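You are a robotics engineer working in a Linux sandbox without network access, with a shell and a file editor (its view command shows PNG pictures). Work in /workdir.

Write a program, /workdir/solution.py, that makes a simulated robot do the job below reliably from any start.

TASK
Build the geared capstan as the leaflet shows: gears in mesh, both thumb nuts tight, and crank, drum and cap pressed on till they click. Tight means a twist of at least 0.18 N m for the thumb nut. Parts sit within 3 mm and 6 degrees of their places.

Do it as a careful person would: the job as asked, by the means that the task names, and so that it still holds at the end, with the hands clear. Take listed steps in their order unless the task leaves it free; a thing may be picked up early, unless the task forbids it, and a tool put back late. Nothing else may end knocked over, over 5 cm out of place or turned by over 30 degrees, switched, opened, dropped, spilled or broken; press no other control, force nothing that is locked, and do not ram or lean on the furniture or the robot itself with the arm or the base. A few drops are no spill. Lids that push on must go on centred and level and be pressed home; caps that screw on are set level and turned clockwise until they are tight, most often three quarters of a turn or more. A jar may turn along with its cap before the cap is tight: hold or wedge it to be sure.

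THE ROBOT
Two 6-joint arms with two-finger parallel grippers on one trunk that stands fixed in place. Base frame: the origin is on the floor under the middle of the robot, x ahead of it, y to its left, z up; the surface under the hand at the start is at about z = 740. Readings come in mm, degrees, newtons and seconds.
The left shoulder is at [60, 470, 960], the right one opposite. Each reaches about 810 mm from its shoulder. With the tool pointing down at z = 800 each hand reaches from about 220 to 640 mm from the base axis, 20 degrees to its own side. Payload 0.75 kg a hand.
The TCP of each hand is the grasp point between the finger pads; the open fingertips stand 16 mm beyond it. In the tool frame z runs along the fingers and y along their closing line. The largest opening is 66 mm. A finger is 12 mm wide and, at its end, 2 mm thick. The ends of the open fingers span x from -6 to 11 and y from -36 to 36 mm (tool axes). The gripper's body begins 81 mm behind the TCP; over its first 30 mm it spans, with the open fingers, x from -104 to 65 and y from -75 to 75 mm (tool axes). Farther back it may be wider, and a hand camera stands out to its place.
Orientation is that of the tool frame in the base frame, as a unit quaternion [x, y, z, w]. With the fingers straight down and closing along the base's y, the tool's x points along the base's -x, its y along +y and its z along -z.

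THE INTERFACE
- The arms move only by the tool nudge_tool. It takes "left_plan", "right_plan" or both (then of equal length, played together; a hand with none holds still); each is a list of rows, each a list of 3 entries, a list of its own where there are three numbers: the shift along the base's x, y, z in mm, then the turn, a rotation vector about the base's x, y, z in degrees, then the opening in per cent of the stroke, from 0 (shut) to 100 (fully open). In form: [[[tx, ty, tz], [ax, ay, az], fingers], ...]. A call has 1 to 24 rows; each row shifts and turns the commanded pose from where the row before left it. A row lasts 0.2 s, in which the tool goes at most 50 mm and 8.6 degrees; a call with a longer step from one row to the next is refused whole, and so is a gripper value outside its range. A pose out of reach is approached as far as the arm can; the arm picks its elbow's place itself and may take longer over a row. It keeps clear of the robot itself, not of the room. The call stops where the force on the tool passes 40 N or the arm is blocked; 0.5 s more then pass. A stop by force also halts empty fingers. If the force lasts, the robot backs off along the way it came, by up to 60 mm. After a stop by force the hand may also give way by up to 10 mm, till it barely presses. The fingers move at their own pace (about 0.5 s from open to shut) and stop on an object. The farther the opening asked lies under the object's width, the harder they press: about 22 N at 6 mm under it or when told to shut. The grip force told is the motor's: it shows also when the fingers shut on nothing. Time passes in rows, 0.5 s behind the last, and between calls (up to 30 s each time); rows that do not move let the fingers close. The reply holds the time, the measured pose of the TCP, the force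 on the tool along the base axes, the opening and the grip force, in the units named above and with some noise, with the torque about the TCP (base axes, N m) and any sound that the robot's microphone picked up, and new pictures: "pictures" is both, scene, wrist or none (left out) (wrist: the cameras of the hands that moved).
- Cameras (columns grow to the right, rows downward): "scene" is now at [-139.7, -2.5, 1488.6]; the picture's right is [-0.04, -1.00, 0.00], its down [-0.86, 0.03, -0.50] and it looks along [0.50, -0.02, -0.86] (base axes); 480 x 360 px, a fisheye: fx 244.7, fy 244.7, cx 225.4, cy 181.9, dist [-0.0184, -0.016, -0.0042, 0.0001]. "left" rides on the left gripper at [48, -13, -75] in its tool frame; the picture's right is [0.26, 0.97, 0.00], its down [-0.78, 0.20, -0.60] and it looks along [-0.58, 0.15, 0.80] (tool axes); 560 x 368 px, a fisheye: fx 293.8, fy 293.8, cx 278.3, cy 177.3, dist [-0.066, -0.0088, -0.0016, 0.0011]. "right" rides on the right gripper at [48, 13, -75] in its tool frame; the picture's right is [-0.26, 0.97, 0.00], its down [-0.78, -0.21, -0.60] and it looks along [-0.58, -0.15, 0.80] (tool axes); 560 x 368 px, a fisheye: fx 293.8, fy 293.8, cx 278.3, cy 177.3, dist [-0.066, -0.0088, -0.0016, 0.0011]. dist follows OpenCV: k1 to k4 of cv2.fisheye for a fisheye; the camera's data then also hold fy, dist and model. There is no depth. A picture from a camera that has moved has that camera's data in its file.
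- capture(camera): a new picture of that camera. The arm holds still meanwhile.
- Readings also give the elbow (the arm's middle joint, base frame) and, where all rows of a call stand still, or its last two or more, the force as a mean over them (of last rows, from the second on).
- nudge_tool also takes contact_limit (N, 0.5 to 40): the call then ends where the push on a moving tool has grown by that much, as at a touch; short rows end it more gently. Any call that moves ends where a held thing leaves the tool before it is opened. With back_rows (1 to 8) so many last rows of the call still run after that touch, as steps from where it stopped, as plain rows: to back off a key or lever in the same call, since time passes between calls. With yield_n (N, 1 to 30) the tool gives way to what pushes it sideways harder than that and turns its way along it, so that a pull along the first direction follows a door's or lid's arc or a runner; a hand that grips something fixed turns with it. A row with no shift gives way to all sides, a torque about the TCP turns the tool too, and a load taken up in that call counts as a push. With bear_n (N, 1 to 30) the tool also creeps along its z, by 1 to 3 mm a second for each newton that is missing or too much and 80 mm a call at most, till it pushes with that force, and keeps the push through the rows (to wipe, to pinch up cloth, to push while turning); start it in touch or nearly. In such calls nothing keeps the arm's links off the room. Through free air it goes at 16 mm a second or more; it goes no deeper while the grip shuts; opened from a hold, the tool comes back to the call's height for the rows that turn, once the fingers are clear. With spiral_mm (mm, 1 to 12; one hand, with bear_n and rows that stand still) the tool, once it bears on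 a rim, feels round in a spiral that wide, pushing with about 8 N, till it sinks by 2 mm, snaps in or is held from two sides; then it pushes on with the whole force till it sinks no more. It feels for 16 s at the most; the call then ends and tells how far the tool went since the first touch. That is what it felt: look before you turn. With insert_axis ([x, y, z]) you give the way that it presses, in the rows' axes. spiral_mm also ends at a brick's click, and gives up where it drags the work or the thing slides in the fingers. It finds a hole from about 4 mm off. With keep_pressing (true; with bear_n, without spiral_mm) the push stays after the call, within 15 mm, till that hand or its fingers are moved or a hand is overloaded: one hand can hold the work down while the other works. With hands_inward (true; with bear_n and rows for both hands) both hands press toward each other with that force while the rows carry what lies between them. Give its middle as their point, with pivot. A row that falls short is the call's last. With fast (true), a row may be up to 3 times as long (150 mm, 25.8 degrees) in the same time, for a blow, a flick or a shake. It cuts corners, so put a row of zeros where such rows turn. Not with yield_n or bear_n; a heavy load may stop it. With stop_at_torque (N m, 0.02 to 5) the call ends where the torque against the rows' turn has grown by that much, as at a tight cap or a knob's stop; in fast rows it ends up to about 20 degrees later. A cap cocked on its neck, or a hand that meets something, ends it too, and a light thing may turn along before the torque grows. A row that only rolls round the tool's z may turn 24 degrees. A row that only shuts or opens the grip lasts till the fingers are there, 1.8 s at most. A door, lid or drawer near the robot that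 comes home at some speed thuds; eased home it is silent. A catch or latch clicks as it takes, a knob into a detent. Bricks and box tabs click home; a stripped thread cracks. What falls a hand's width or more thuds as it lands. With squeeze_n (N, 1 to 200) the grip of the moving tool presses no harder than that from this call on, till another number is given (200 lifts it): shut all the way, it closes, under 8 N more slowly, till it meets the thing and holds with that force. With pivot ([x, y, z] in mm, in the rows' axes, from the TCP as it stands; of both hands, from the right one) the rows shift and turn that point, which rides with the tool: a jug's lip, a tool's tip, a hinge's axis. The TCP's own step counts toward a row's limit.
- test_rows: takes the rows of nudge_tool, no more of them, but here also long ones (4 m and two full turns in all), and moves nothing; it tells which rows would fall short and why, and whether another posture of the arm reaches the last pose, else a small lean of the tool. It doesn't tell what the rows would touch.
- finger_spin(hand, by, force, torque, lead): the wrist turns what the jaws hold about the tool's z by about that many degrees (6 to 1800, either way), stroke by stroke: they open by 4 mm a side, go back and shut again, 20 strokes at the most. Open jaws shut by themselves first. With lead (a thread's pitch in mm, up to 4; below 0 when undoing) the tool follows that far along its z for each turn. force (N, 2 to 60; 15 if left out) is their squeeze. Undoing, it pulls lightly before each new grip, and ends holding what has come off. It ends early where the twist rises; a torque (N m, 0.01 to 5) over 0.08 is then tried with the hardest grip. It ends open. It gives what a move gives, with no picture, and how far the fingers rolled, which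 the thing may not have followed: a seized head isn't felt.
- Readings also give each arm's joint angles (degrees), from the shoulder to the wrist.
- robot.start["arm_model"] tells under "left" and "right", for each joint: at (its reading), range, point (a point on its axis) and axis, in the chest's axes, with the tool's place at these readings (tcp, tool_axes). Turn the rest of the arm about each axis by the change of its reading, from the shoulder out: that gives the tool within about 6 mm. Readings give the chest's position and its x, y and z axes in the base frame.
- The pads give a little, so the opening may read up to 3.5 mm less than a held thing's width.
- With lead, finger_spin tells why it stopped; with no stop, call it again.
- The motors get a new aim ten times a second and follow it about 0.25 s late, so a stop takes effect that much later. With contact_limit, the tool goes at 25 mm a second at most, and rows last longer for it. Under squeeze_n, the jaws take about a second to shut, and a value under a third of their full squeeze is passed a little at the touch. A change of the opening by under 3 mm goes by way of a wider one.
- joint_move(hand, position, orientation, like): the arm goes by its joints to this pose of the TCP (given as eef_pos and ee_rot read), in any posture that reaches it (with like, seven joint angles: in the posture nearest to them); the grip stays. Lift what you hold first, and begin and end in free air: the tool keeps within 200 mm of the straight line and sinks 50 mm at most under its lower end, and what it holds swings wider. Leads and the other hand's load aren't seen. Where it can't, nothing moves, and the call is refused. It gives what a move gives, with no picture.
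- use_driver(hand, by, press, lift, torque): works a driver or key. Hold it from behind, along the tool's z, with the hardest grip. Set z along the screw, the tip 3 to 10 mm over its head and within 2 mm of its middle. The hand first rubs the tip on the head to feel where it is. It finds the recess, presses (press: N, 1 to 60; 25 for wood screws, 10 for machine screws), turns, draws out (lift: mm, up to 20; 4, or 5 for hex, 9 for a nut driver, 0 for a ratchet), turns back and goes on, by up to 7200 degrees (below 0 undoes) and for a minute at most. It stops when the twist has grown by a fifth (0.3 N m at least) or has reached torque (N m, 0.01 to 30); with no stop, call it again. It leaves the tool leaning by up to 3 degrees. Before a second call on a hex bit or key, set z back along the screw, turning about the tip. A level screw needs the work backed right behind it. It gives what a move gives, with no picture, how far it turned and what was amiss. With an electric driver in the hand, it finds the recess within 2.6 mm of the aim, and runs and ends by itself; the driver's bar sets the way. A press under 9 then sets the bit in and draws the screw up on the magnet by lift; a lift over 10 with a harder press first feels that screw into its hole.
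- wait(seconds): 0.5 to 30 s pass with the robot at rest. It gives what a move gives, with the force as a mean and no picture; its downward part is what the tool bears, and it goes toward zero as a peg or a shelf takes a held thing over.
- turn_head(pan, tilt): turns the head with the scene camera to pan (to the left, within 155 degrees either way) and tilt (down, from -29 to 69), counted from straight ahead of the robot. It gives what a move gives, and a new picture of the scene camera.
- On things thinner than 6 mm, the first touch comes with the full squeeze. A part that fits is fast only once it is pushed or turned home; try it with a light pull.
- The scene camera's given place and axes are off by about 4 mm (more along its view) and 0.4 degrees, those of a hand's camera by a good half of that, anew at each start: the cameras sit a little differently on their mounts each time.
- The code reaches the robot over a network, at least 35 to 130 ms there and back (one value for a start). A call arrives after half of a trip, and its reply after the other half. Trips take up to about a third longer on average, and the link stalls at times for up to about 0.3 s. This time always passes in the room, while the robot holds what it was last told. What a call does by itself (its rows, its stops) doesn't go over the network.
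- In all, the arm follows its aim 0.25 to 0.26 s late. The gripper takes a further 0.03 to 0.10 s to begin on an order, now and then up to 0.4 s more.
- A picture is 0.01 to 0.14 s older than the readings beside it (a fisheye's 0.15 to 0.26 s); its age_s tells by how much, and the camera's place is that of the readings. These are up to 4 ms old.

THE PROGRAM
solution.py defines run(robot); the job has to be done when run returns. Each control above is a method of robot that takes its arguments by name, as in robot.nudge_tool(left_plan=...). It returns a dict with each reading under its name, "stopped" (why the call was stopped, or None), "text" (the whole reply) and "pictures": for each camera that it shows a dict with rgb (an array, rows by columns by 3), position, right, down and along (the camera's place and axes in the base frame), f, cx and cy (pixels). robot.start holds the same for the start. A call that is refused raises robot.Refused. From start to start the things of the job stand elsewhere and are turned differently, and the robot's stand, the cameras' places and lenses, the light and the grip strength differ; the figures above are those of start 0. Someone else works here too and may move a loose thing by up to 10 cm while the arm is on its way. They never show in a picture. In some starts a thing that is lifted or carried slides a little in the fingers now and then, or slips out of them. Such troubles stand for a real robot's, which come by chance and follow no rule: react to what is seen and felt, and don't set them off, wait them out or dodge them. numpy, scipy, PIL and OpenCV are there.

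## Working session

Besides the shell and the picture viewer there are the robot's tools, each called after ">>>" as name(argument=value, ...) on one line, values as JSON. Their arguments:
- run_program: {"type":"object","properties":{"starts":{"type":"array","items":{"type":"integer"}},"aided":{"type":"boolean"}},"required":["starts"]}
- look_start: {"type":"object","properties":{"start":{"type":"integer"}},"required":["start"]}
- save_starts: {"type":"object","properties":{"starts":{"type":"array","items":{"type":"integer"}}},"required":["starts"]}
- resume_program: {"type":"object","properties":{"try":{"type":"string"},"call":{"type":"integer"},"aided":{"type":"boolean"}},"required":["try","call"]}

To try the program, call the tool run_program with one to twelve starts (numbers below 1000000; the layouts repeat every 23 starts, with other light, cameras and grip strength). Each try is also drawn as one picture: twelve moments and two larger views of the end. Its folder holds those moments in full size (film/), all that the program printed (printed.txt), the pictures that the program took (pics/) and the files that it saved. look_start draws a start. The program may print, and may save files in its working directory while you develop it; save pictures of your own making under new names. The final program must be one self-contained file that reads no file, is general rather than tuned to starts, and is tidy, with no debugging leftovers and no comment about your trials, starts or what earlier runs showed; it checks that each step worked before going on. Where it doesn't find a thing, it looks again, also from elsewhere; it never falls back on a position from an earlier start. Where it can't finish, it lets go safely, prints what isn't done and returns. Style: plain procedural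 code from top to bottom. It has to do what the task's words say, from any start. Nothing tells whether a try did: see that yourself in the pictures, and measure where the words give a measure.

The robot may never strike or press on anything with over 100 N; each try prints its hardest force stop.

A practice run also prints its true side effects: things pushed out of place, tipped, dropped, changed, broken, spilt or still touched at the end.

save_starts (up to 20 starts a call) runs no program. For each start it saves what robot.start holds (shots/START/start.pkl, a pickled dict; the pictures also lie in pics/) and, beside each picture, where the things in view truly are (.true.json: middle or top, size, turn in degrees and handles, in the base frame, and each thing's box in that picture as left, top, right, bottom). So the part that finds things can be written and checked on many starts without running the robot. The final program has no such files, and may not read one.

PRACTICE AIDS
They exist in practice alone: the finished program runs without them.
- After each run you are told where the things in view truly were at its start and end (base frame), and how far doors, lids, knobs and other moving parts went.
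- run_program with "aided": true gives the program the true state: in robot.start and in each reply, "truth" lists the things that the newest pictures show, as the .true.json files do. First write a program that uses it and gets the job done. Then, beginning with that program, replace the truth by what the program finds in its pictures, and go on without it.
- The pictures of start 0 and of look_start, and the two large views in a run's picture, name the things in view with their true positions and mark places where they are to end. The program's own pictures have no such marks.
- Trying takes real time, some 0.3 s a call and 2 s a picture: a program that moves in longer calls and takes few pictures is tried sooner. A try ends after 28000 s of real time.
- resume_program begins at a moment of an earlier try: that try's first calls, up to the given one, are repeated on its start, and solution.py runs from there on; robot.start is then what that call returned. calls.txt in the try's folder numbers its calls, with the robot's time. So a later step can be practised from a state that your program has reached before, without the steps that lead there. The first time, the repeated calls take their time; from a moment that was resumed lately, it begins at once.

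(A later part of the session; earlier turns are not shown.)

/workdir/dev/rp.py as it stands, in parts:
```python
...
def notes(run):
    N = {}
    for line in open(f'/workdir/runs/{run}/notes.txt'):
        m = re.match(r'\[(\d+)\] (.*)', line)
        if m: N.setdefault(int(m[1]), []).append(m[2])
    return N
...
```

```bash
cd /workdir && cat src/75_plate.py src/80_build.py src/90_main.py
```

```text
# ---------------------------------------------------------------- drawing the plate into reach

def find_plate(job):
    """Looks at the plate from above, and from the head as well if it is not where it was."""
    arm = job.builder
    make_way(job, arm)
    arm.opening = FULL_OPENING
    for yaw in (30, 0, -50):
        goal = viewpoint(arm, job.plate.frame[:3, 3], yaw * DEG, 0, 0, 230)
        if goal is not None:
            travel(job, arm, goal)
            view, before = look(job, arm), job.plate.frame
            for slack in (2, 10, 4):
                fit = fit_plate(job, view, slack)
                put_plate(job, upright_on_table(fit.frame))
                if fit.least_found > 0.65 and slack < 5:
                    return
            put_plate(job, before)
        park(job, arm)
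        spot_plate(job)
    raise Trouble("the bedplate is not to be found")


def far_stud(job):
    """The stud that is farther from the builder, turned so that its y points along the plate."""
    ends = job.plate.frame @ [pose((0, -100, 0)), pose((0, 100, 0), turn(np.pi * UP))]
    far = max(ends, key=lambda end: length(end[:3, 3] - job.builder.shoulder))
    return Record(name="stud", frame=far)


def dragged(stud, shift):
    """About where the plate ends when this stud is pulled by a level shift."""
    frame = stud.frame @ pose((0, 100, 0))
    for _ in range(10):
        aside, along, _ = frame[:3, :3].T @ shift / 10
        frame = frame @ pose((0.36 * aside, along, 0), turn(aside / 156 * UP))
    return frame


def plan_drag(job):
    """The pull on the far stud that lets the builder stand upright over it; None if it can now."""
    arm, stud = job.builder, far_stud(job)
    excess = length((stud.frame[:3, 3] - arm.shoulder)[:2]) - 572
    if excess < 14:
        return None
    inward = np.arctan2(*(arm.shoulder - stud.frame[:3, 3])[1::-1])
    columns, options = obstacles(job, job.plate), []
    for angle in np.arange(-40, 41, 5) * DEG:
        shift = outward(inward + angle) * min(excess, 62) / np.cos(angle)
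        end = dragged(stud, shift)
        moved = step_between(dragged(stud, 0 * shift), end)
        room = clearance(carry(end, skin(job.plate)), columns)
        cost = (2 * max(10 - room, 0) + 0.1 * length(shift)
                + 5 * max(length(moved[:2]) - 40, 0) + 5 * max(abs(moved[5]) / DEG - 22, 0))
        options.append((cost, shift))
    job.note("drag", *min(options, key=lambda option: option[0]))
    return min(options, key=lambda option: option[0])[1]


def clear_way(job, shift):
    """Moves the loose parts that the plate would run into."""
    way = [column for share in (0.5, 1.1) for column in
           columns_of(Record(name="bedplate", frame=dragged(far_stud(job), share * shift)))]
    for part in job.parts:
        if part.frame is not None and clearance(carry(part.frame, skin(part)), np.array(way)) < 5:
            job.note("in the way", part.name)
            move_part(job, part, way)


def drag_plate(job, shift):
    arm = job.builder
    make_way(job, arm)
    arm.opening = opening_for(far_stud(job))
    travel(job, arm, above(arm, grasp_for(job, arm, far_stud(job), MOST_LEAN)))
    measure_plate(job, look(job, arm))
    stud = far_stud(job)
    tool = grasp_for(job, arm, stud, MOST_LEAN, true_tool(arm))
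    move(job, arm, tool, 10)
    settle(job, arm, tool, within=(1.5, 2, 2))
    set_opening(job, arm, 0)
    start = true_tool(arm)
    goal = aim = nudged(start, np.r_[shift, 0, 0, 0])
    for _ in range(6):
        move(job, arm, aim, 6, touching=True)
        miss = step_between(true_tool(arm), goal)[:3]
        short = miss @ unit(shift)
        job.note("dragging", miss, arm.width)
        if short < 4 and length(miss[:2]) < 14:
            break
        aim = nudged(aim, np.r_[0.4 * (miss + short * unit(shift)), 0, 0, 0])
    move(job, arm, true_tool(arm))
    end = dragged(stud, step_between(start, true_tool(arm))[:3] * [1, 1, 0])
    put_plate(job, end @ inverse(dragged(stud, 0 * shift)) @ job.plate.frame)
    let_go(job, arm)


def draw_plate_near(job):
    """Slides the bare plate by its far stud until the builder reaches all of its pins."""
    for _ in range(4):
        shift = plan_drag(job)
        if shift is None:
            return
        clear_way(job, shift)
        drag_plate(job, shift)
        find_plate(job)
    raise Trouble("the bedplate stays out of reach")


# ---------------------------------------------------------------- building

# The leaflet's steps: the part, its pin's y towards the crank end, the pin's tip and the seat.
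STEPS = [("short spacer", -18, 52.3, 12), ("long spacer", -54, 47.3, 12),
         ("pinion", 54, 47.3, 12), ("blue gear", 18, 52.3, 12),
         ("yellow gear", -18, 52.3, 23), ("output gear", -54, 47.3, 34),
         ("pillar", 100, 69.5, 12), ("pillar", -100, 69.5, 12), ("bridge bar", 0, 69.5, 46),
         ("thumb nut", 100, 69.5, 55), ("thumb nut", -100, 69.5, 55),
         ("crank", 54, 64.8, 57), ("drum", -54, 64.8, 57), ("cap", -54, 103, 96)]
PRESSED = "crank", "drum", "cap"
ALONG_PINS = -90 * DEG  # the hand's heading on the plate, its fingers across the row of pins
THREAD, PITCH = 6.0, 1.0
FULL_THREAD = THREAD / PITCH * 2 * np.pi


def over_pin(job, step, height):
    """The tool pose that holds the builder's part on its pin's line."""
    arm, foot = job.builder, np.array([0, step.y, height])
    tool = holding_at(arm, foot, ALONG_PINS)
    if step.name == "bridge bar":
        tool = pose(foot, turn(-wrapped(yaw_of(tool @ arm.grip), np.pi) * UP)) @ pose(-foot) @ tool
    return job.plate.frame @ tool


def held_foot(job, step):
    """Where the held part's foot is from the foot of its pin."""
    return on_plate(job, job.builder.held.frame)[:3, 3] - [0, step.y, 0]


def clicked(job):
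    """Whether this step's part has been heard to click home, and has not popped off since."""
    return job.sounds[-1:] == ["snap"]


def check_over_plate(job):
    """Measures the held part and the plate in one picture."""
    measure_plate(job, check_grip(job, job.builder))


def line_up(job, step):
    """Brings the held part just over its pin."""
    arm = job.builder
    travel(job, arm, over_pin(job, step, step.tip + 22))
    check_over_plate(job)
    goal = over_pin(job, step, step.tip + 2.5)
    move(job, arm, goal, 5)
    settle(job, arm, goal, arm.grip[:3, 3], (1, 1.5, 0.4 if step.name == "bridge bar" else 0.9))


def seek_pin(job, step):
    """Feels for the pin with the held part, bearing lightly, until the part has sunk on it."""
    arm, goal = job.builder, over_pin(job, step, step.tip - 0.5)
    aside, force = np.zeros(2), 3.5
    across = unit(np.cross(UP, goal[:3, 3] - arm.shoulder))[:2]
    for index, offset in enumerate((0, 0, 0, 0, 1.2, 1.2, -1.2, -1.2, 2.4, 2.4, -2.4, -2.4)):
        rock = min(2.5 * index, 3 + abs(offset))
        r = bear(job, arm, goal, force, aside + 2 * offset * across, rock)
        height = held_foot(job, step)[2]
        tell(job, arm, r, "seek")
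        if height < step.tip - 2.5 or clicked(job):
            return
        force = min(force + 1, 6)
        if height > step.tip - 1:
            aside += 0.7 * ((goal @ arm.grip)[:2, 3] + offset * across - arm.held.frame[:2, 3])
    raise Trouble(f"the {step.name} does not find its pin")


def slide_down(job, step, seat):
    """Guides the held part down its pin, rocking and twisting it where it sticks."""
    arm, foot, stuck = job.builder, held_foot(job, step), 0
    start = nudged(over_pin(job, step, 0), np.r_[job.plate.frame[:3, :2] @ foot[:2], 0, 0, 0])
    height = foot[2]
    while height > seat + 1 and stuck < (6 if height > seat + 3 else 1):
        aim = max(height - (2 if stuck else 9), seat)
        r = bear(job, arm, raised(start, aim), 3 + stuck, rock=2.0 * (stuck > 0),
                 twist=4 * DEG * stuck)
        tell(job, arm, r, "slide")
        before, height = height, held_foot(job, step)[2]
        stuck = stuck + 1 if before - height < 1.5 else 0
    if height > seat + 3:
        raise Trouble(f"the {step.name} does not go down to its seat")


def press_home(job, step):
    """Presses the held part harder and harder until it has clicked."""
    arm = job.builder
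    for force in (6, 8, 11, 14):
        if length(held_foot(job, step)[:2]) > 5:
            raise Trouble(f"the {step.name} has missed its peg")
        r = bear(job, arm, raised(true_tool(arm), -0.5), force, rock=0 if clicked(job) else 1.5)
        tell(job, arm, r, "press")
        if clicked(job):
            return
    raise Trouble(f"the {step.name} does not click")


def around_nut(job, step, heading, tips):
    """The tool pose with the nut between the pads and the fingertips this far above its foot."""
    axes = tool_axes(heading)
    foot = step.seat + THREAD * max(1 - step.turned / FULL_THREAD, 0)
    return job.plate.frame @ pose([0, step.y, foot + tips] - axes @ [step.pad, 0, 16], axes)


def roll(job, step, angle, tips=5.5, **options):
    """Rolls the hand clockwise about the stud."""
    arm, stride = job.builder, (24 if options.get("fast") else 8) * DEG
    angles = np.linspace(0, angle, int(np.ceil(abs(angle) / stride - 1e-6)) + 1)[1:]
    headings = heading_of(on_plate(job, true_tool(arm))) - angles
    path = [readings_for(arm, around_nut(job, step, heading, tips)) for heading in headings]
    return steer(job, arm, path, touching=True, **options)


def regrip_nut(job, step):
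    """Opens, rolls the wrist back, centres the hand on the stud by sight and shuts again.

    A nut that runs free is taken on the wrist's axis, so that it does not shove the plate about;
    near its seat it is taken in the middle of the pads, so that it does not roll off them.
    """
    arm = job.builder
    step.pad = 0.3 if step.turned < FULL_THREAD - 270 * DEG else PAD_X
    set_opening(job, arm, 50)
    roll(job, step, -95 * DEG - arm.joints[5], fast=True)
    measure_plate(job, look(job, arm))
    goal = around_nut(job, step, heading_of(on_plate(job, true_tool(arm))), 5.5)
    settle(job, arm, goal, (step.pad, 0, 10), (1, 1.5, 1.5))
    set_opening(job, arm, 0)
    if abs(arm.width + 1 - GRIPS[step.name][0]) > 3:
        raise Trouble("the fingers have missed the thumb nut")


def stroke(job, step, angle, **options):
    """Turns the gripped nut, and tells whether its twist has stopped the hand."""
    arm = job.builder
    before = arm.joints[5]
    reply = roll(job, step, angle, **options)
    step.turned += arm.joints[5] - before
    job.note("stroke", step.turned / DEG, (arm.joints[5] - before) / DEG, reply["left_moment"], reply["left_wrist_force"], arm.width, carry(inverse(job.plate.frame) @ true_tool(arm), [PAD_X, 0, 16]), (reply["stopped"] or "")[:60], [(t['yaw'], t['centre'][2]) for t in reply.get('truth') or [] if t['name'] == 'thumb nut' and length(t['centre'][:2] - true_tool(arm)[:2, 3]) < 30])
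    return bool(reply["stopped"])


def start_nut(job, step):
    """Sets the held nut on its stud and gives it a first turn, so that the thread takes."""
    slide_down(job, step, step.seat + THREAD)
    check_over_plate(job)
    miss = held_foot(job, step) - (step.seat + THREAD) * UP
    job.note("nut on", held_foot(job, step), tilt_of(job.builder.held.frame) / DEG)
    if length(miss) > 3.5 or tilt_of(job.builder.held.frame) > 15 * DEG:
        raise Trouble("the thumb nut is not level on its stud")
    stroke(job, step, 60 * DEG, tips=2, stop_at_torque=0.17)


def screw_down(job, step):
    """Turns the nut down its stud until its twist has stopped two strokes, then nips it up.

    The pads bite best once on each of the rim's twelve facets, so no stroke is shorter than one.
    """
    arm, nut, stops = job.builder, job.builder.held, 0
    if not step.turned:
        start_nut(job, step)
    arm.held, nut.seat = None, pose((0, step.y, step.seat + THREAD / 2))
    for _ in range(26):
        regrip_nut(job, step)
        left = FULL_THREAD - step.turned
        stopped = stroke(job, step, np.clip(left + 45 * DEG, 40 * DEG, 184 * DEG),
                         stop_at_torque=0.17 if left > 184 * DEG else 0.14)
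        stops = stops + 1 if stopped and step.turned > FULL_THREAD - 90 * DEG else 0
        if stops == 2:
            break
    else:
        raise Trouble("the thumb nut does not get tight")
    for _ in range(2):
        regrip_nut(job, step)
        stroke(job, step, 40 * DEG, stop_at_torque=0.22)


def look_at_pin(job, part, step):
    """Looks from above whether the part is on its pin, and notes how it sits there."""
    arm = job.builder
    seated = Record(name=part.name, frame=job.plate.frame @ pose((0, step.y, step.seat)))
    goal = above(arm, grasp_pose(seated, yaw_of(job.plate.frame) + ALONG_PINS, 0))
    if length(step_between(goal, true_tool(arm))[:3]) > 15:
        arm.opening = opening_for(part)
        travel(job, arm, goal)
    view = look(job, arm)
    measure_plate(job, view)
    part.seat = measure_on_pin(job, view, part, step)
    if part.seat is not None:
        part.seat = pose((0, step.y, part.seat[2, 3]), turn(yaw_of(part.seat) * UP))
        put_plate(job, job.plate.frame)
    return part.seat is not None


def mount(job, part, step):
    """Puts a part on its pin unless it is on it, drives it home, lets go and checks it."""
    arm = job.builder
    if part.seat is None:
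        pick_up(job, arm, part)
        line_up(job, step)
        seek_pin(job, step)
    else:
        set_opening(job, arm, opening_for(part))
        close_on(job, arm, part, grasp_for(job, arm, part, near=true_tool(arm)))
        part.seat = None
    if part.name == "thumb nut":
        screw_down(job, step)
    elif part.name in PRESSED:
        press_home(job, step)
    else:
        slide_down(job, step, step.seat)
    part.seat = pose((0, step.y, step.seat), turn(yaw_of(on_plate(job, part.frame)) * UP))
    let_go(job, arm)
    if not look_at_pin(job, part, step):
        raise lost(part, "is not seen on its pin")
    if part.seat[2, 3] > step.seat + 3.5:
        raise Trouble(f"the {part.name} sits too high")
    if part.name in PRESSED and not clicked(job):
        raise Trouble(f"the {part.name} has popped off again")
    part.seat[2, 3] = step.seat


# ---------------------------------------------------------------- the job

def new_job(robot):
    """A thing's name is that of its present shape, and differs from its kind once it has fallen."""
    plate, leaflet, *parts = things = [
        Record(kind=name, name=name, frame=None, seat=None, last_place=None)
        for name in ("bedplate", "leaflet", *(step[0] for step in STEPS))]
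    arms = [new_arm(name, robot.start) for name in ("left", "right")]
    return Record(robot=robot, arms=arms, builder=arms[0], plate=plate, leaflet=leaflet,
                  parts=parts, things=things, clutter=np.zeros(GRID.shape[:2]), sounds=[],
                  surveyed=False)


def free_hands(job):
    """Lifts both hands off whatever they touch, and puts down what they hold."""
    for arm in job.arms:
        if not arm.held and arm.opening < 1:
            set_opening(job, arm, max(arm.width + 13, 45))
        if true_tool(arm)[2, 3] < TABLE + 130:
            move(job, arm, above(arm, true_tool(arm), 60), 8, touching=True)
    for arm in job.arms:
        if arm.held:
            set_down(job, arm)


def persist(job, work, *arguments):
    """Does a piece of work, and begins it anew with free hands where something goes amiss."""
    for attempt in range(10):
        try:
            if attempt:
                free_hands(job)
            return work(job, attempt > 0, *arguments)
        except Trouble as trouble:
            print(f"Setback: {trouble}.")
            job.note("SETBACK", trouble)
            last = trouble
    raise last


def get_ready(job, again):
    """Finds the plate, calibrates the arms on it, finds the parts and draws the plate near."""
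    if not job.surveyed:
        for arm in job.arms:
            move(job, arm, rest_pose(arm), 35)
        read_scene(job)
        views = calibrate(job)
        study_fixtures(job, views)
        survey(job, job.plate.frame[:3, 3], 490, [sort_colours(job, view) for view in views])
        job.surveyed = True
        job.mark()
    elif again:
        find_plate(job)
    draw_plate_near(job)


def next_part(job, kind):
    """The loose part of this kind that is handiest for the builder."""
    loose = [part for part in job.parts if part.kind == kind and part.seat is None]
    return min(loose, key=lambda part: distance_from(job.builder.shoulder, part))


def do_step(job, again, part, step):
    """Fetches a part and mounts it; after a setback, looks first where things have got to."""
    if again:
        find_plate(job)
        place = part.last_place if part.frame is None else part.frame[:3, 3]
        pin = carry(job.plate.frame, [0, step.y, 0])
        if place is not None and length((place - pin)[:2]) < 40:
            if not look_at_pin(job, part, step):
                part.last_place, part.frame = place, None
    if part.seat is None:
        if part.frame is None:
            find(job, part)
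        bring(job, part)
    mount(job, part, step)


def fit_part(job, name, y, tip, seat):
    step = Record(name=name, y=job.crank_end * y, tip=tip, seat=seat, turned=0.0, pad=PAD_X)
    job.sounds = []
    persist(job, do_step, next_part(job, name), step)


def run(robot):
    job, to_do = new_job(robot), list(STEPS)
    try:
        persist(job, get_ready)
        while to_do:
            fit_part(job, *to_do[0])
            to_do.pop(0)
        print("The capstan is built.")
    except Trouble as trouble:
        print(f"Giving up: {trouble}. Not fitted: {', '.join(step[0] for step in to_do)}.")
    try:
        free_hands(job)
        for arm in job.arms:
            park(job, arm)
    except Trouble as trouble:
        print(f"The hands could not be drawn back: {trouble}.")
```

```bash
cd /workdir && cat dev/build.sh dev/x_common.py dev/x_full.py dev/final.py dev/ed.py dev/rp.py dev/mt1.py dev/mt2.py dev/fs.py dev/res.sh
```

```text
#!/bin/bash
# usage: build.sh [extra files appended]  -> solution.py ; also dev/sol.py (library only)
cd /workdir
cat src/*.py > dev/sol.py
cat src/*.py "$@" > solution.py
python3 -m py_compile solution.py


# ======== dev only
import pickle, time, copy
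np.set_printoptions(precision=2, suppress=True, linewidth=170)
def dev_job(robot):
    job = Record(robot=robot, arms=[new_arm(n, robot.start) for n in ("left", "right")], tag='', LOG=[], truth={}, n=0)
    out = open('notes.txt', 'w')
    def note(*a): print('[%d]' % job.n, *[round(x, 2) if isinstance(x, float) else x for x in a], file=out, flush=True)
    def log(control, arguments, reply):
        job.n += 1
        job.LOG.append((job.tag, dict(reply, control=control, arguments=arguments, n=job.n, arms=[dict(error=a.error.copy(), mount=a.mount.copy(), lag=a.lag.copy()) for a in job.arms])))
    job.note, job.log = note, log
    return job
def truths(reply):
    return [t for t in reply.get('truth') or []]
def dump(job, **extra):
    pickle.dump(job.LOG, open('log.pkl', 'wb'))
    pickle.dump(dict(arms=[dict(vars(a), held=None) for a in job.arms], plate=job.plate.frame, **extra), open('end.pkl', 'wb'))
def merged(*replies):
    T = []
    for r in replies:
        T += [t for t in truths(r) if not any(u['name'] == t['name'] and length(np.subtract(u['centre'], t['centre'])) < 5 for u in T)]
    return T
KIND={'drive pinion':'pinion','double gear':'blue gear','output gear':'output gear','short spacer':'short spacer','long spacer':'long spacer','bridge pillar':'pillar','bridge bar':'bridge bar','thumb nut':'thumb nut','hand crank':'crank','capstan drum':'drum','drum cap':'cap','capstan bedplate':'bedplate','capstan leaflet':'leaflet'}
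D6 = np.r_[1, 1, 1, DEG, DEG, DEG]
def checkpoint(job):
    state = {k: v for k, v in vars(job).items() if k not in ('robot', 'note', 'log', 'LOG')}
    pickle.dump(state, open('state_%d.pkl' % job.n, 'wb')); job.note('checkpoint')
def restore(robot, path):
    job = dev_job(robot); vars(job).update(pickle.load(open(path, 'rb')))
    for arm in job.arms: read_arm(arm, robot.start)
    return job
def aided_start(robot):
    job = dev_job(robot); job.things, job.clutter = [], []
    for arm in job.arms:
        move(job, arm, pose(arm.shoulder + [210, -30 * arm.side, 70], tool_axes(0)), 35)
    job.tag = 'scene'
    r = play(job, job.arms[0], [row(job.arms[0])], pictures='scene')
    T = job.T = merged(robot.start, r); n = 0
    for t in T:
        if t['name'] in KIND:
            k = KIND[t['name']]
            if k == 'blue gear':
                n += 1; k = k if n == 1 else 'yellow gear'
            job.things.append(Record(name=k, frame=on_table(*t['centre'][:2], (t['yaw'] + 90) * DEG), seat=None))
        else: job.clutter.append((*t['centre'][:2], np.hypot(*t['size'][:2]) / 2, t['size'][2]))
    job.plate = named(job, 'bedplate')[0]
    if not named(job, 'leaflet'): job.things.append(Record(name='leaflet', frame=job.plate.frame @ pose((275, 40, 0))))
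    job.tag = 'cal'
    calibrate(job)
    checkpoint(job)
    return job
def named(job, name): return [t for t in job.things if t.name == name]
def true_of(reply, part):
    c = [t for t in truths(reply) if KIND.get(t['name']) == part.name.replace('yellow', 'blue')]
    t = min(c, key=lambda t: length(t['centre'][:2] - part.frame[:2, 3])) if c else None
    return t and (t['centre'], t['foot_top_z'], t['tilt'], t['yaw'])
def say(job, arm, reply, what, target=None):
    t = true_tool(arm)
    job.note(what, 'foot' if target is not None else 'tcp', (carry(inverse(target), (t @ arm.grip)[:3, 3]) if target is not None else t[:3, 3]), 'F', reply[arm.name + '_wrist_force'], 'w', arm.width, reply['stopped'] or '')
def aided_more(job):
    job.builder = job.arms[0]
    c = job.plate.frame[:3, 3]
    job.table_spots = np.array([(x, y, TABLE) for x in np.arange(c[0] - 195, 700, 12) for y in np.arange(-300, c[1] + 420, 12)])
    for t in job.things: t.seat = getattr(t, 'seat', None)
    if length(named(job, 'blue gear')[0].frame[:2, 3] - job.builder.shoulder[:2]) > length(named(job, 'yellow gear')[0].frame[:2, 3] - job.builder.shoulder[:2]):
        a, b = named(job, 'blue gear')[0], named(job, 'yellow gear')[0]; a.name, b.name = b.name, a.name
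def local(job, part): return carry(inverse(job.plate.frame), part.frame[:3, 3])
def tell(job, arm, r, what):
    extra = [l for l in r['text'].split('\n') if not l.startswith(('left_', 'right_', 'chest', 'head', 'clock', 'left joints', 'truth', 'stopped'))]
    job.note(what, 't', r['clock'], local(job, arm.held) if arm.held else true_tool(arm)[:3, 3], 'F', r[arm.name + '_wrist_force'], 'M', r[arm.name + '_moment'], 'w', arm.width, (r['stopped'] or '')[:100], str(extra)[:300])
def hook(job):
    out = open('notes.txt', 'w'); job.LOG = []; job.n = getattr(job, 'n', 0); job.tag = getattr(job, 'tag', '')
    def note(*a): print('[%d]' % job.n, *[round(x, 2) if isinstance(x, float) else x for x in a], file=out, flush=True)
    def log(control, arguments, reply):
        job.n += 1
        job.LOG.append((job.tag, dict(reply, control=control, arguments=arguments, n=job.n, arms=[dict(error=a.error.copy(), mount=a.mount.copy(), lag=a.lag.copy(), held=a.held and a.held.name) for a in job.arms],
                                      things=[(t.name, t.frame, t.seat) for t in job.things] if reply.get('pictures') else None)))
        heard = [l for l in reply['text'].split('\n') if l.startswith('heard')]
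        if (heard and heard != ['heard: snap']) or (reply.get('stopped') and 'stop_at_torque' not in arguments): note('!!', heard, reply.get('stopped'))
    def mark():
        state = {k: v for k, v in vars(job).items() if k not in ('robot', 'note', 'log', 'LOG', 'mark')}
        pickle.dump(state, open('state_%d.pkl' % job.n, 'wb')); note('checkpoint')
    job.note, job.log, job.mark = note, log, mark
    return job
RESUME = None
LAST = 99
def run(robot):
    job = new_job(robot)
    if RESUME:
        vars(job).update(pickle.load(open(RESUME, 'rb')))
        for t in job.things: t.kind = getattr(t, "kind", t.name)
        job.surveyed = True
        for arm in job.arms: read_arm(arm, robot.start)
    hook(job)
    try:
        if not RESUME or job.tag == 'ready': job.step = 0; job.tag = 'ready'; persist(job, get_ready)
        while job.step < min(len(STEPS), LAST):
            name, y, tip, seat = STEPS[job.step]
            job.tag = name; job.note('=====', job.tag, job.LOG[-1][1]['clock'] if job.LOG else '')
            job.mark()
            fit_part(job, name, y, tip, seat)
            job.step += 1
        print('built')
    except Trouble as e:
        job.note('TROUBLE', e); print(job.tag, e)
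    finally: dump(job)
    try:
        free_hands(job)
        for arm in job.arms: park(job, arm)
        play(job, job.builder, [row(job.builder)], pictures='scene')
    finally: dump(job)
"""builds the stripped solution.py from src/"""
import glob, re, ast, builtins, sys
s = ''.join(open(f).read() for f in sorted(glob.glob('/workdir/src/*.py')))
out = []
for line in s.split('\n'):
    t = line.strip()
    if t.startswith(('job.note(', 'job.log(', 'job.mark(', 'tell(')): continue
    out.append(line)
s = '\n'.join(out)
s = re.sub(r'^( +)r = (bear\(.*,)\n    ', r'\1\2\n', s, flags=re.M)
s = re.sub(r'^( +)r = bear', r'\1bear', s, flags=re.M)
s = re.sub(r'\n{4,}', '\n\n\n', s).rstrip('\n') + '\n'
open('/workdir/solution.py', 'w').write(s)
tree = ast.parse(s)
for n, l in enumerate(s.split('\n'), 1):
    if len(l) > 100 or l != l.rstrip(): print('long/space', n, l)
    if re.search(r'truth|note\b.*\(|pickle|open\(', l): print('dev?', n, l)
loads = [n.id for n in ast.walk(tree) if isinstance(n, ast.Name) and isinstance(n.ctx, ast.Load)]
top = set()
for n in tree.body:
    if isinstance(n, (ast.FunctionDef, ast.ClassDef)): top.add(n.name)
    elif isinstance(n, ast.Assign): top |= {x.id for t in n.targets for x in ast.walk(t) if isinstance(x, ast.Name)}
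    elif isinstance(n, (ast.Import, ast.ImportFrom)): top |= {a.asname or a.name for a in n.names}
print('unused', sorted(top - set(loads) - {'run'}))
for f in tree.body:
    if isinstance(f, ast.FunctionDef):
        st = {n.id for n in ast.walk(f) if isinstance(n, ast.Name) and isinstance(n.ctx, ast.Store)} | {a.arg for a in ast.walk(f) if isinstance(a, ast.arg)} | {n.name for n in ast.walk(f) if isinstance(n, (ast.FunctionDef, ast.ExceptHandler)) and n is not f and n.name}
        ld = {n.id for n in ast.walk(f) if isinstance(n, ast.Name) and isinstance(n.ctx, ast.Load)}
        if st - ld - {'_'}: print('unused local', f.name, st - ld - {'_'})
        if ld - st - top - set(dir(builtins)): print('UNDEFINED', f.name, ld - st - top - set(dir(builtins)))
        if st & top: print('shadows', f.name, st & top)
print(len(s.split('\n')), 'lines')
def sub(path, old, new, count=1):
    path = '/workdir/src/' + path
    s = open(path).read(); assert s.count(old) >= 1, (path, old); open(path, 'w').write(s.replace(old, new, count))
def func(path, name, new):
    """replaces a top-level function (or removes it if new is empty)"""
    import re
    path = '/workdir/src/' + path
    s = open(path).read()
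    m = re.search(r'^def %s\(.*?(?=^\n\n\S|\Z)' % name, s, re.S | re.M); assert m, name
    open(path, 'w').write(s[:m.start()] + new.lstrip('\n') + s[m.end():] if new else s[:m.start()] + s[m.end() + 2:])
from dv import *
import re, glob, os
def notes(run):
    N = {}
    for line in open(f'/workdir/runs/{run}/notes.txt'):
        m = re.match(r'\[(\d+)\] (.*)', line)
        if m: N.setdefault(int(m[1]), []).append(m[2])
    return N
class FakeRobot: start = ST
def jobs(run, test):
    """(job, view, notes, reply) as they stood when each hand picture came in"""
    N = notes(run); E = load(run)
    for t, r in E:
        for c, p in (r.get('pictures') or {}).items():
            if c == 'scene' or not test(t, ' ; '.join(N.get(r['n'], []))) or not r.get('things'): continue
            job = new_job(FakeRobot); job.note = lambda *a: None; job.table = np.ones(GRID.shape[:2], bool)
            for th, (name, frame, seat) in zip(job.things, r["things"]): th.name, th.frame, th.seat = name, frame, seat
            for arm, a in zip(job.arms, r['arms']):
                arm.error, arm.mount = a['error'], a['mount']; read_arm(arm, r)
                if a['held']:
                    arm.held = min((th for th in job.parts if th.name == a['held'] and th.frame is not None), key=lambda th: length(th.frame[:3, 3] - true_tool(arm)[:3, 3]))
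                    arm.grip = inverse(true_tool(arm)) @ arm.held.frame
            v = hand_view(job.arms[c == 'right'], p); v.n = r['n']; v.tag = t
            yield job, v, N.get(r['n'], []), r
def runs(*pats): return [os.path.basename(d) for p in pats for d in sorted(glob.glob('/workdir/runs/' + p))]
from rp import *
from mont import mont
import sys
run = sys.argv[1]; P=[]
for t, r in load(run):
    if r['n'] > 33: break
    for c, p in (r.get('pictures') or {}).items():
        if c == 'scene': continue
        arm = new_arm(c, ST); read_arm(arm, r); v = hand_view(arm, p); tool = true_tool(arm); edges = finger_outline(v.gap)
        fit = fit_edges(v, tool, lambda _: edges, tool, spread(3, 0.3), (14, 8, 4, 2), v.rim, np.full(3, 0.6))
        st = step_between(arm.mount_as_built, inverse(fit.frame) @ v.frame)
        print(r['n'], c, 'w', arm.width, 'found %.2f'%fit.found, (st / np.r_[1,1,1,DEG,DEG,DEG]).round(2), 'used', (step_between(arm.mount_as_built, r['arms'][c=='right']['mount'])[:3]).round(2))
        if c == 'left' and len(P) < 4:
            img = cv2.resize(np.clip(v.image*1.5,0,255).astype(np.uint8)[:, :, ::-1], None, fx=1.6, fy=1.6).copy()
            for f, col in ((tool,(255,0,0)), (fit.frame,(0,0,255))):
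                for q in project(v, carry(f, edges[0])): cv2.circle(img, tuple(np.round((q+0.5)*1.6-0.5).astype(int)), 1, col, -1)
            P.append(img)
mont(P, 2, 1)
from rp import *
import sys, collections, time
rng = np.random.default_rng(int(sys.argv[1]))
def one(v, tool, start, windows):
    edges = finger_outline(v.gap)
    return fit_edges(v, start, lambda _: edges, tool, spread(3, 0.3), windows, v.rim, np.full(3, 0.6))
def multi(v, tool, windows, d):
    fits = []
    for shift in np.vstack([np.zeros(3), d * np.eye(3), -d * np.eye(3)]):
        fits.append(one(v, tool, tool @ pose(shift), windows))
        if fits[-1].found > 0.9: break
    return max(fits, key=lambda f: f.found)
def best(v, tool, W, d):
    shifts = np.vstack([np.zeros(3), d * np.eye(3), -d * np.eye(3)]) if d else [np.zeros(3)]
    return max((one(v, tool, tool @ pose(s), w) for s in shifts for w in W), key=lambda f: f.found)
M = {'wide': lambda v, t: one(v, t, t, (40, 24, 14, 8, 4, 2)),
     'wide2': lambda v, t: one(v, t, t, (40, 24, 14, 14, 8, 8, 4, 2)),
     'allwide': lambda v, t: best(v, t, [(30, 20, 14, 8, 4, 2)], 5),
     'z3': lambda v, t: max((one(v, t, t @ pose((0, 0, z)), (40, 24, 14, 8, 4, 2)) for z in (0, -6, 6)), key=lambda f: f.found)}
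S = collections.defaultdict(list); offs = []
for run in runs(*sys.argv[2:]):
    if not os.path.exists(f'/workdir/runs/{run}/log.pkl'): continue
    E = [r for t, r in load(run) if r['n'] <= 40]
    for k, c in enumerate(('left', 'right')):
        true = E[-1]['arms'][k]['mount']
        if run == '050_start1169' and c == 'left': continue
        offs.append(step_between(new_arm(c, ST).mount_as_built, true)[:3])
        for r in [r for r in E if c in (r.get('pictures') or {})][:7:3]:
            arm = new_arm(c, ST); read_arm(arm, r)
            off = rng.normal(0, 3.5, 3); arm.mount = nudged(true, np.r_[off, rng.normal(0, 0.25, 3) * DEG])
            v = hand_view(arm, r['pictures'][c]); tool = true_tool(arm)
            for name, f in M.items():
                fit = f(v, tool); err = length(step_between(true, inverse(fit.frame) @ v.frame)[:3])
                S[name].append((length(off), fit.found, err))
offs = np.array(offs); print('true offsets sd', offs.std(axis=0).round(2), 'max', length(offs).max().round(1), len(offs))
for name, a in S.items():
    a = np.array(a); ok = a[:, 1] > 0.8
    print(name, len(a), 'accepted', ok.sum(), 'bad accepted', (ok & (a[:, 2] > 1.2)).sum(), 'worst err %.2f'%a[ok, 2].max(), 'missed at offsets', np.sort(a[~ok, 0]).round(1)[:12])
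    good = a[:, 2] < 1.2
    print('    good found min', np.sort(a[good, 1])[:6].round(2), 'bad found max', np.sort(a[~good, 1])[::-1][:6].round(2))
import re, glob, collections, numpy as np, sys
D = collections.defaultdict(list)
for f in sorted(glob.glob('/workdir/runs/0[345]*/notes.txt')):
    run = f.split('/')[3]
    if run[:3] in ('030','031','032'): continue
    for line in open(f):
        m = re.match(r'\[(\d+)\] (at grasp|held|hover) (.*?) (\d\.\d+) ?(\d\.\d+)?', line)
        if m: D[m[2], m[3]].append((float(m[4]), float(m[5] or -1), run[1:3]+'_'+run[9:], m[1]))
for k in sorted(D):
    if k[0] != 'hover' or k[1] != 'bridge bar': continue
    v = sorted(D[k]); a = np.array([x[0] for x in v])
    print(k, len(v), 'p10 %.2f p50 %.2f'%tuple(np.percentile(a,[10,50])), ' '.join(f'{x[0]}/{x[1]}@{x[2]}:{x[3]}' if x[1]>=0 else f'{x[0]}@{x[2]}:{x[3]}' for x in v[:5]))
#!/bin/bash
# usage: res.sh run call [LAST]
cd /workdir; dev/build.sh dev/x_common.py dev/x_full.py
echo "RESUME='/workdir/runs/$1/state_$2.pkl'; LAST=${3:-99}" >> solution.py
```

```bash
cd /workdir/dev && cp -r ../src src_050 && python3 - <<'EOF'
import re, glob, collections, numpy as np
D = collections.defaultdict(list)
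for f in sorted(glob.glob('/workdir/runs/0[345]*/notes.txt')):
    run = f.split('/')[3]
    if run[:3] in ('030','031','032'): continue
    for line in open(f):
        m = re.match(r'\[(\d+)\] (at grasp|held|hover) (.*?) (\d\.\d+) ?(\d\.\d+)?', line)
        if m: D[m[2], m[3]].append((float(m[4]), float(m[5] or -1), run[1:3]+'_'+run[9:], m[1]))
for k in sorted(D):
    v = sorted(D[k]); a = np.array([x[0] for x in v])
    print(k, len(v), 'p10 %.2f p50 %.2f'%tuple(np.percentile(a,[10,50])), ' '.join(f'{x[0]}/{x[1]}@{x[2]}:{x[3]}' if x[1]>=0 else f'{x[0]}@{x[2]}:{x[3]}' for x in v[:4]))
EOF
```

```text
('at grasp', 'blue gear') 70 p10 0.60 p50 0.63 0.55/0.35@50_1154:173 0.57/0.53@33_469:171 0.58/0.48@33_461:178 0.58/0.49@49_921:147
('at grasp', 'bridge bar') 51 p10 0.86 p50 0.91 0.32/0.18@50_1164:320 0.34/0.18@50_1164:318 0.84/0.74@35_477:364 0.86/0.4@38_471:341
('at grasp', 'cap') 95 p10 0.41 p50 0.59 0.12/0.11@33_467:685 0.2/0.14@33_464:775 0.2/0.14@50_1154:784 0.22/0.11@38_471:762
('at grasp', 'crank') 93 p10 0.84 p50 0.90 0.79/0.42@33_466:626 0.82/0.73@49_936:603 0.83/0.64@49_929:647 0.83/0.66@35_473:728
('at grasp', 'drum') 95 p10 0.85 p50 0.90 0.8/0.72@49_921:733 0.81/0.76@33_461:742 0.82/0.79@33_465:665 0.82/0.8@33_467:623
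('at grasp', 'long spacer') 54 p10 0.71 p50 0.84 0.53/0.22@33_462:102 0.66/0.28@50_1163:103 0.67/0.25@33_471:113 0.68/0.51@49_933:107
('at grasp', 'nut on edge') 13 p10 0.66 p50 0.77 0.59/0.25@35_481:394 0.66/0.62@34_463:172 0.68/0.46@34_463:83 0.68/0.49@34_471:91
('at grasp', 'output gear') 105 p10 0.72 p50 0.79 0.68/0.64@50_1154:233 0.69/0.67@33_471:253 0.69/0.67@50_1154:218 0.7/0.63@35_480:280
('at grasp', 'pillar') 120 p10 0.80 p50 0.87 0.7/0.25@49_932:394 0.7/0.25@50_932:291 0.71/0.3@35_472:305 0.73/0.48@49_936:278
('at grasp', 'pinion') 65 p10 0.79 p50 0.86 0.67/0.58@38_479:145 0.75/0.69@33_463:133 0.76/0.72@50_1164:132 0.78/0.7@49_936:131
('at grasp', 'short spacer') 62 p10 0.76 p50 0.83 0.7/0.55@33_461:97 0.72/0.51@49_924:80 0.73/0.5@38_464:81 0.74/0.36@50_1171:85
('at grasp', 'thumb nut') 207 p10 0.64 p50 0.76 0.37/0.31@33_463:565 0.39/0.33@33_471:407 0.42/0.08@38_464:333 0.42/0.14@50_1171:526
('at grasp', 'upturned nut') 14 p10 0.37 p50 0.57 0.34/0.17@34_471:158 0.37/0.13@35_481:576 0.37/0.16@34_471:156 0.44/0.17@35_481:375
('at grasp', 'yellow gear') 109 p10 0.57 p50 0.63 0.27/0.2@49_941:229 0.29/0.26@38_481:207 0.34/0.26@35_481:212 0.34/0.27@49_941:208
('held', 'blue gear') 68 p10 0.62 p50 0.65 0.59@33_466:160 0.6@50_1161:177 0.61@49_921:151 0.62@33_460:196
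('held', 'bridge bar') 49 p10 0.84 p50 0.89 0.18@50_1164:324 0.78@33_469:342 0.82@38_481:334 0.83@49_924:323
('held', 'cap') 86 p10 0.73 p50 0.89 0.17@38_471:774 0.21@38_471:767 0.37@35_473:807 0.45@49_929:727
('held', 'crank') 92 p10 0.83 p50 0.88 0.76@49_926:679 0.77@50_1156:633 0.8@50_1166:655 0.81@33_466:630
('held', 'drum') 92 p10 0.77 p50 0.85 0.7@50_1154:765 0.73@33_469:710 0.74@35_478:741 0.74@50_1163:788
('held', 'long spacer') 53 p10 0.68 p50 0.77 0.62@38_481:131 0.65@35_463:114 0.65@50_941:125 0.66@49_939:127
('held', 'output gear') 102 p10 0.79 p50 0.84 0.48@35_473:298 0.62@35_474:237 0.7@50_1163:336 0.77@35_477:274
('held', 'pillar') 119 p10 0.70 p50 0.82 0.58@50_1154:260 0.62@38_471:299 0.62@50_1163:391 0.63@50_1156:255
('held', 'pinion') 65 p10 0.80 p50 0.84 0.48@49_939:149 0.64@33_469:152 0.75@50_1169:238 0.76@49_939:166
('held', 'short spacer') 63 p10 0.71 p50 0.80 0.62@35_474:89 0.64@50_1169:135 0.67@35_472:90 0.69@50_1164:89
('held', 'thumb nut') 277 p10 0.77 p50 0.84 0.42@49_924:344 0.61@50_1171:534 0.64@33_471:419 0.65@38_464:337
('held', 'yellow gear') 102 p10 0.62 p50 0.67 0.47@38_471:208 0.48@35_473:210 0.48@35_474:199 0.48@35_481:220
('hover', 'blue gear') 72 p10 0.67 p50 0.72 0.0/0.0@49_926:159 0.06/0.0@49_939:178 0.07/0.0@35_478:169 0.65/0.56@35_478:183
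('hover', 'bridge bar') 52 p10 0.96 p50 0.98 0.91/0.85@38_464:311 0.91/0.86@33_464:312 0.92/0.87@50_1154:317 0.94/0.89@50_1164:315
('hover', 'cap') 93 p10 0.31 p50 0.54 0.0/0.0@33_466:727 0.16/0.14@38_471:755 0.23/0.18@38_471:757 0.27/0.24@38_471:788
('hover', 'crank') 93 p10 0.89 p50 0.94 0.0/0.0@50_1154:683 0.82/0.78@33_465:621 0.86/0.67@49_929:643 0.87/0.63@49_924:628
('hover', 'drum') 94 p10 0.88 p50 0.93 0.78/0.68@49_921:729 0.79/0.75@33_461:738 0.79/0.77@50_1154:737 0.84/0.8@49_929:682
('hover', 'long spacer') 55 p10 0.80 p50 0.91 0.02/0.0@35_482:92 0.08/0.0@50_1161:113 0.74/0.4@33_471:108 0.78/0.44@38_471:109
('hover', 'nut on edge') 17 p10 0.66 p50 0.76 0.62/0.54@34_471:175 0.64/0.57@35_481:587 0.68/0.61@34_463:204 0.69/0.6@34_463:169
('hover', 'output gear') 106 p10 0.79 p50 0.83 0.75/0.72@33_460:254 0.76/0.7@50_1163:343 0.77/0.72@35_463:226 0.77/0.73@33_468:213
('hover', 'pillar') 117 p10 0.94 p50 1.00 0.8/0.26@50_932:287 0.81/0.25@49_932:390 0.84/0.48@35_472:299 0.87/0.69@49_929:271
('hover', 'pinion') 69 p10 0.79 p50 0.84 0.0/0.0@33_460:141 0.0/0.0@33_464:126 0.04/0.0@35_477:145 0.75/0.61@33_463:129
('hover', 'short spacer') 64 p10 0.79 p50 0.89 0.0/0.0@33_461:81 0.0/0.0@50_1166:82 0.02/0.0@35_481:90 0.74/0.59@49_941:78
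('hover', 'thumb nut') 198 p10 0.82 p50 0.90 0.0/0.0@35_472:493 0.0/0.0@50_1171:360 0.66/0.58@50_1171:518 0.79/0.49@49_924:337
('hover', 'upturned nut') 13 p10 0.48 p50 0.68 0.45/0.33@35_481:569 0.47/0.43@35_481:369 0.54/0.5@34_471:108 0.6/0.55@34_463:190
('hover', 'yellow gear') 110 p10 0.62 p50 0.67 0.0/0.0@50_1163:214 0.01/0.0@35_480:203 0.01/0.0@49_934:202 0.07/0.0@33_469:205
```

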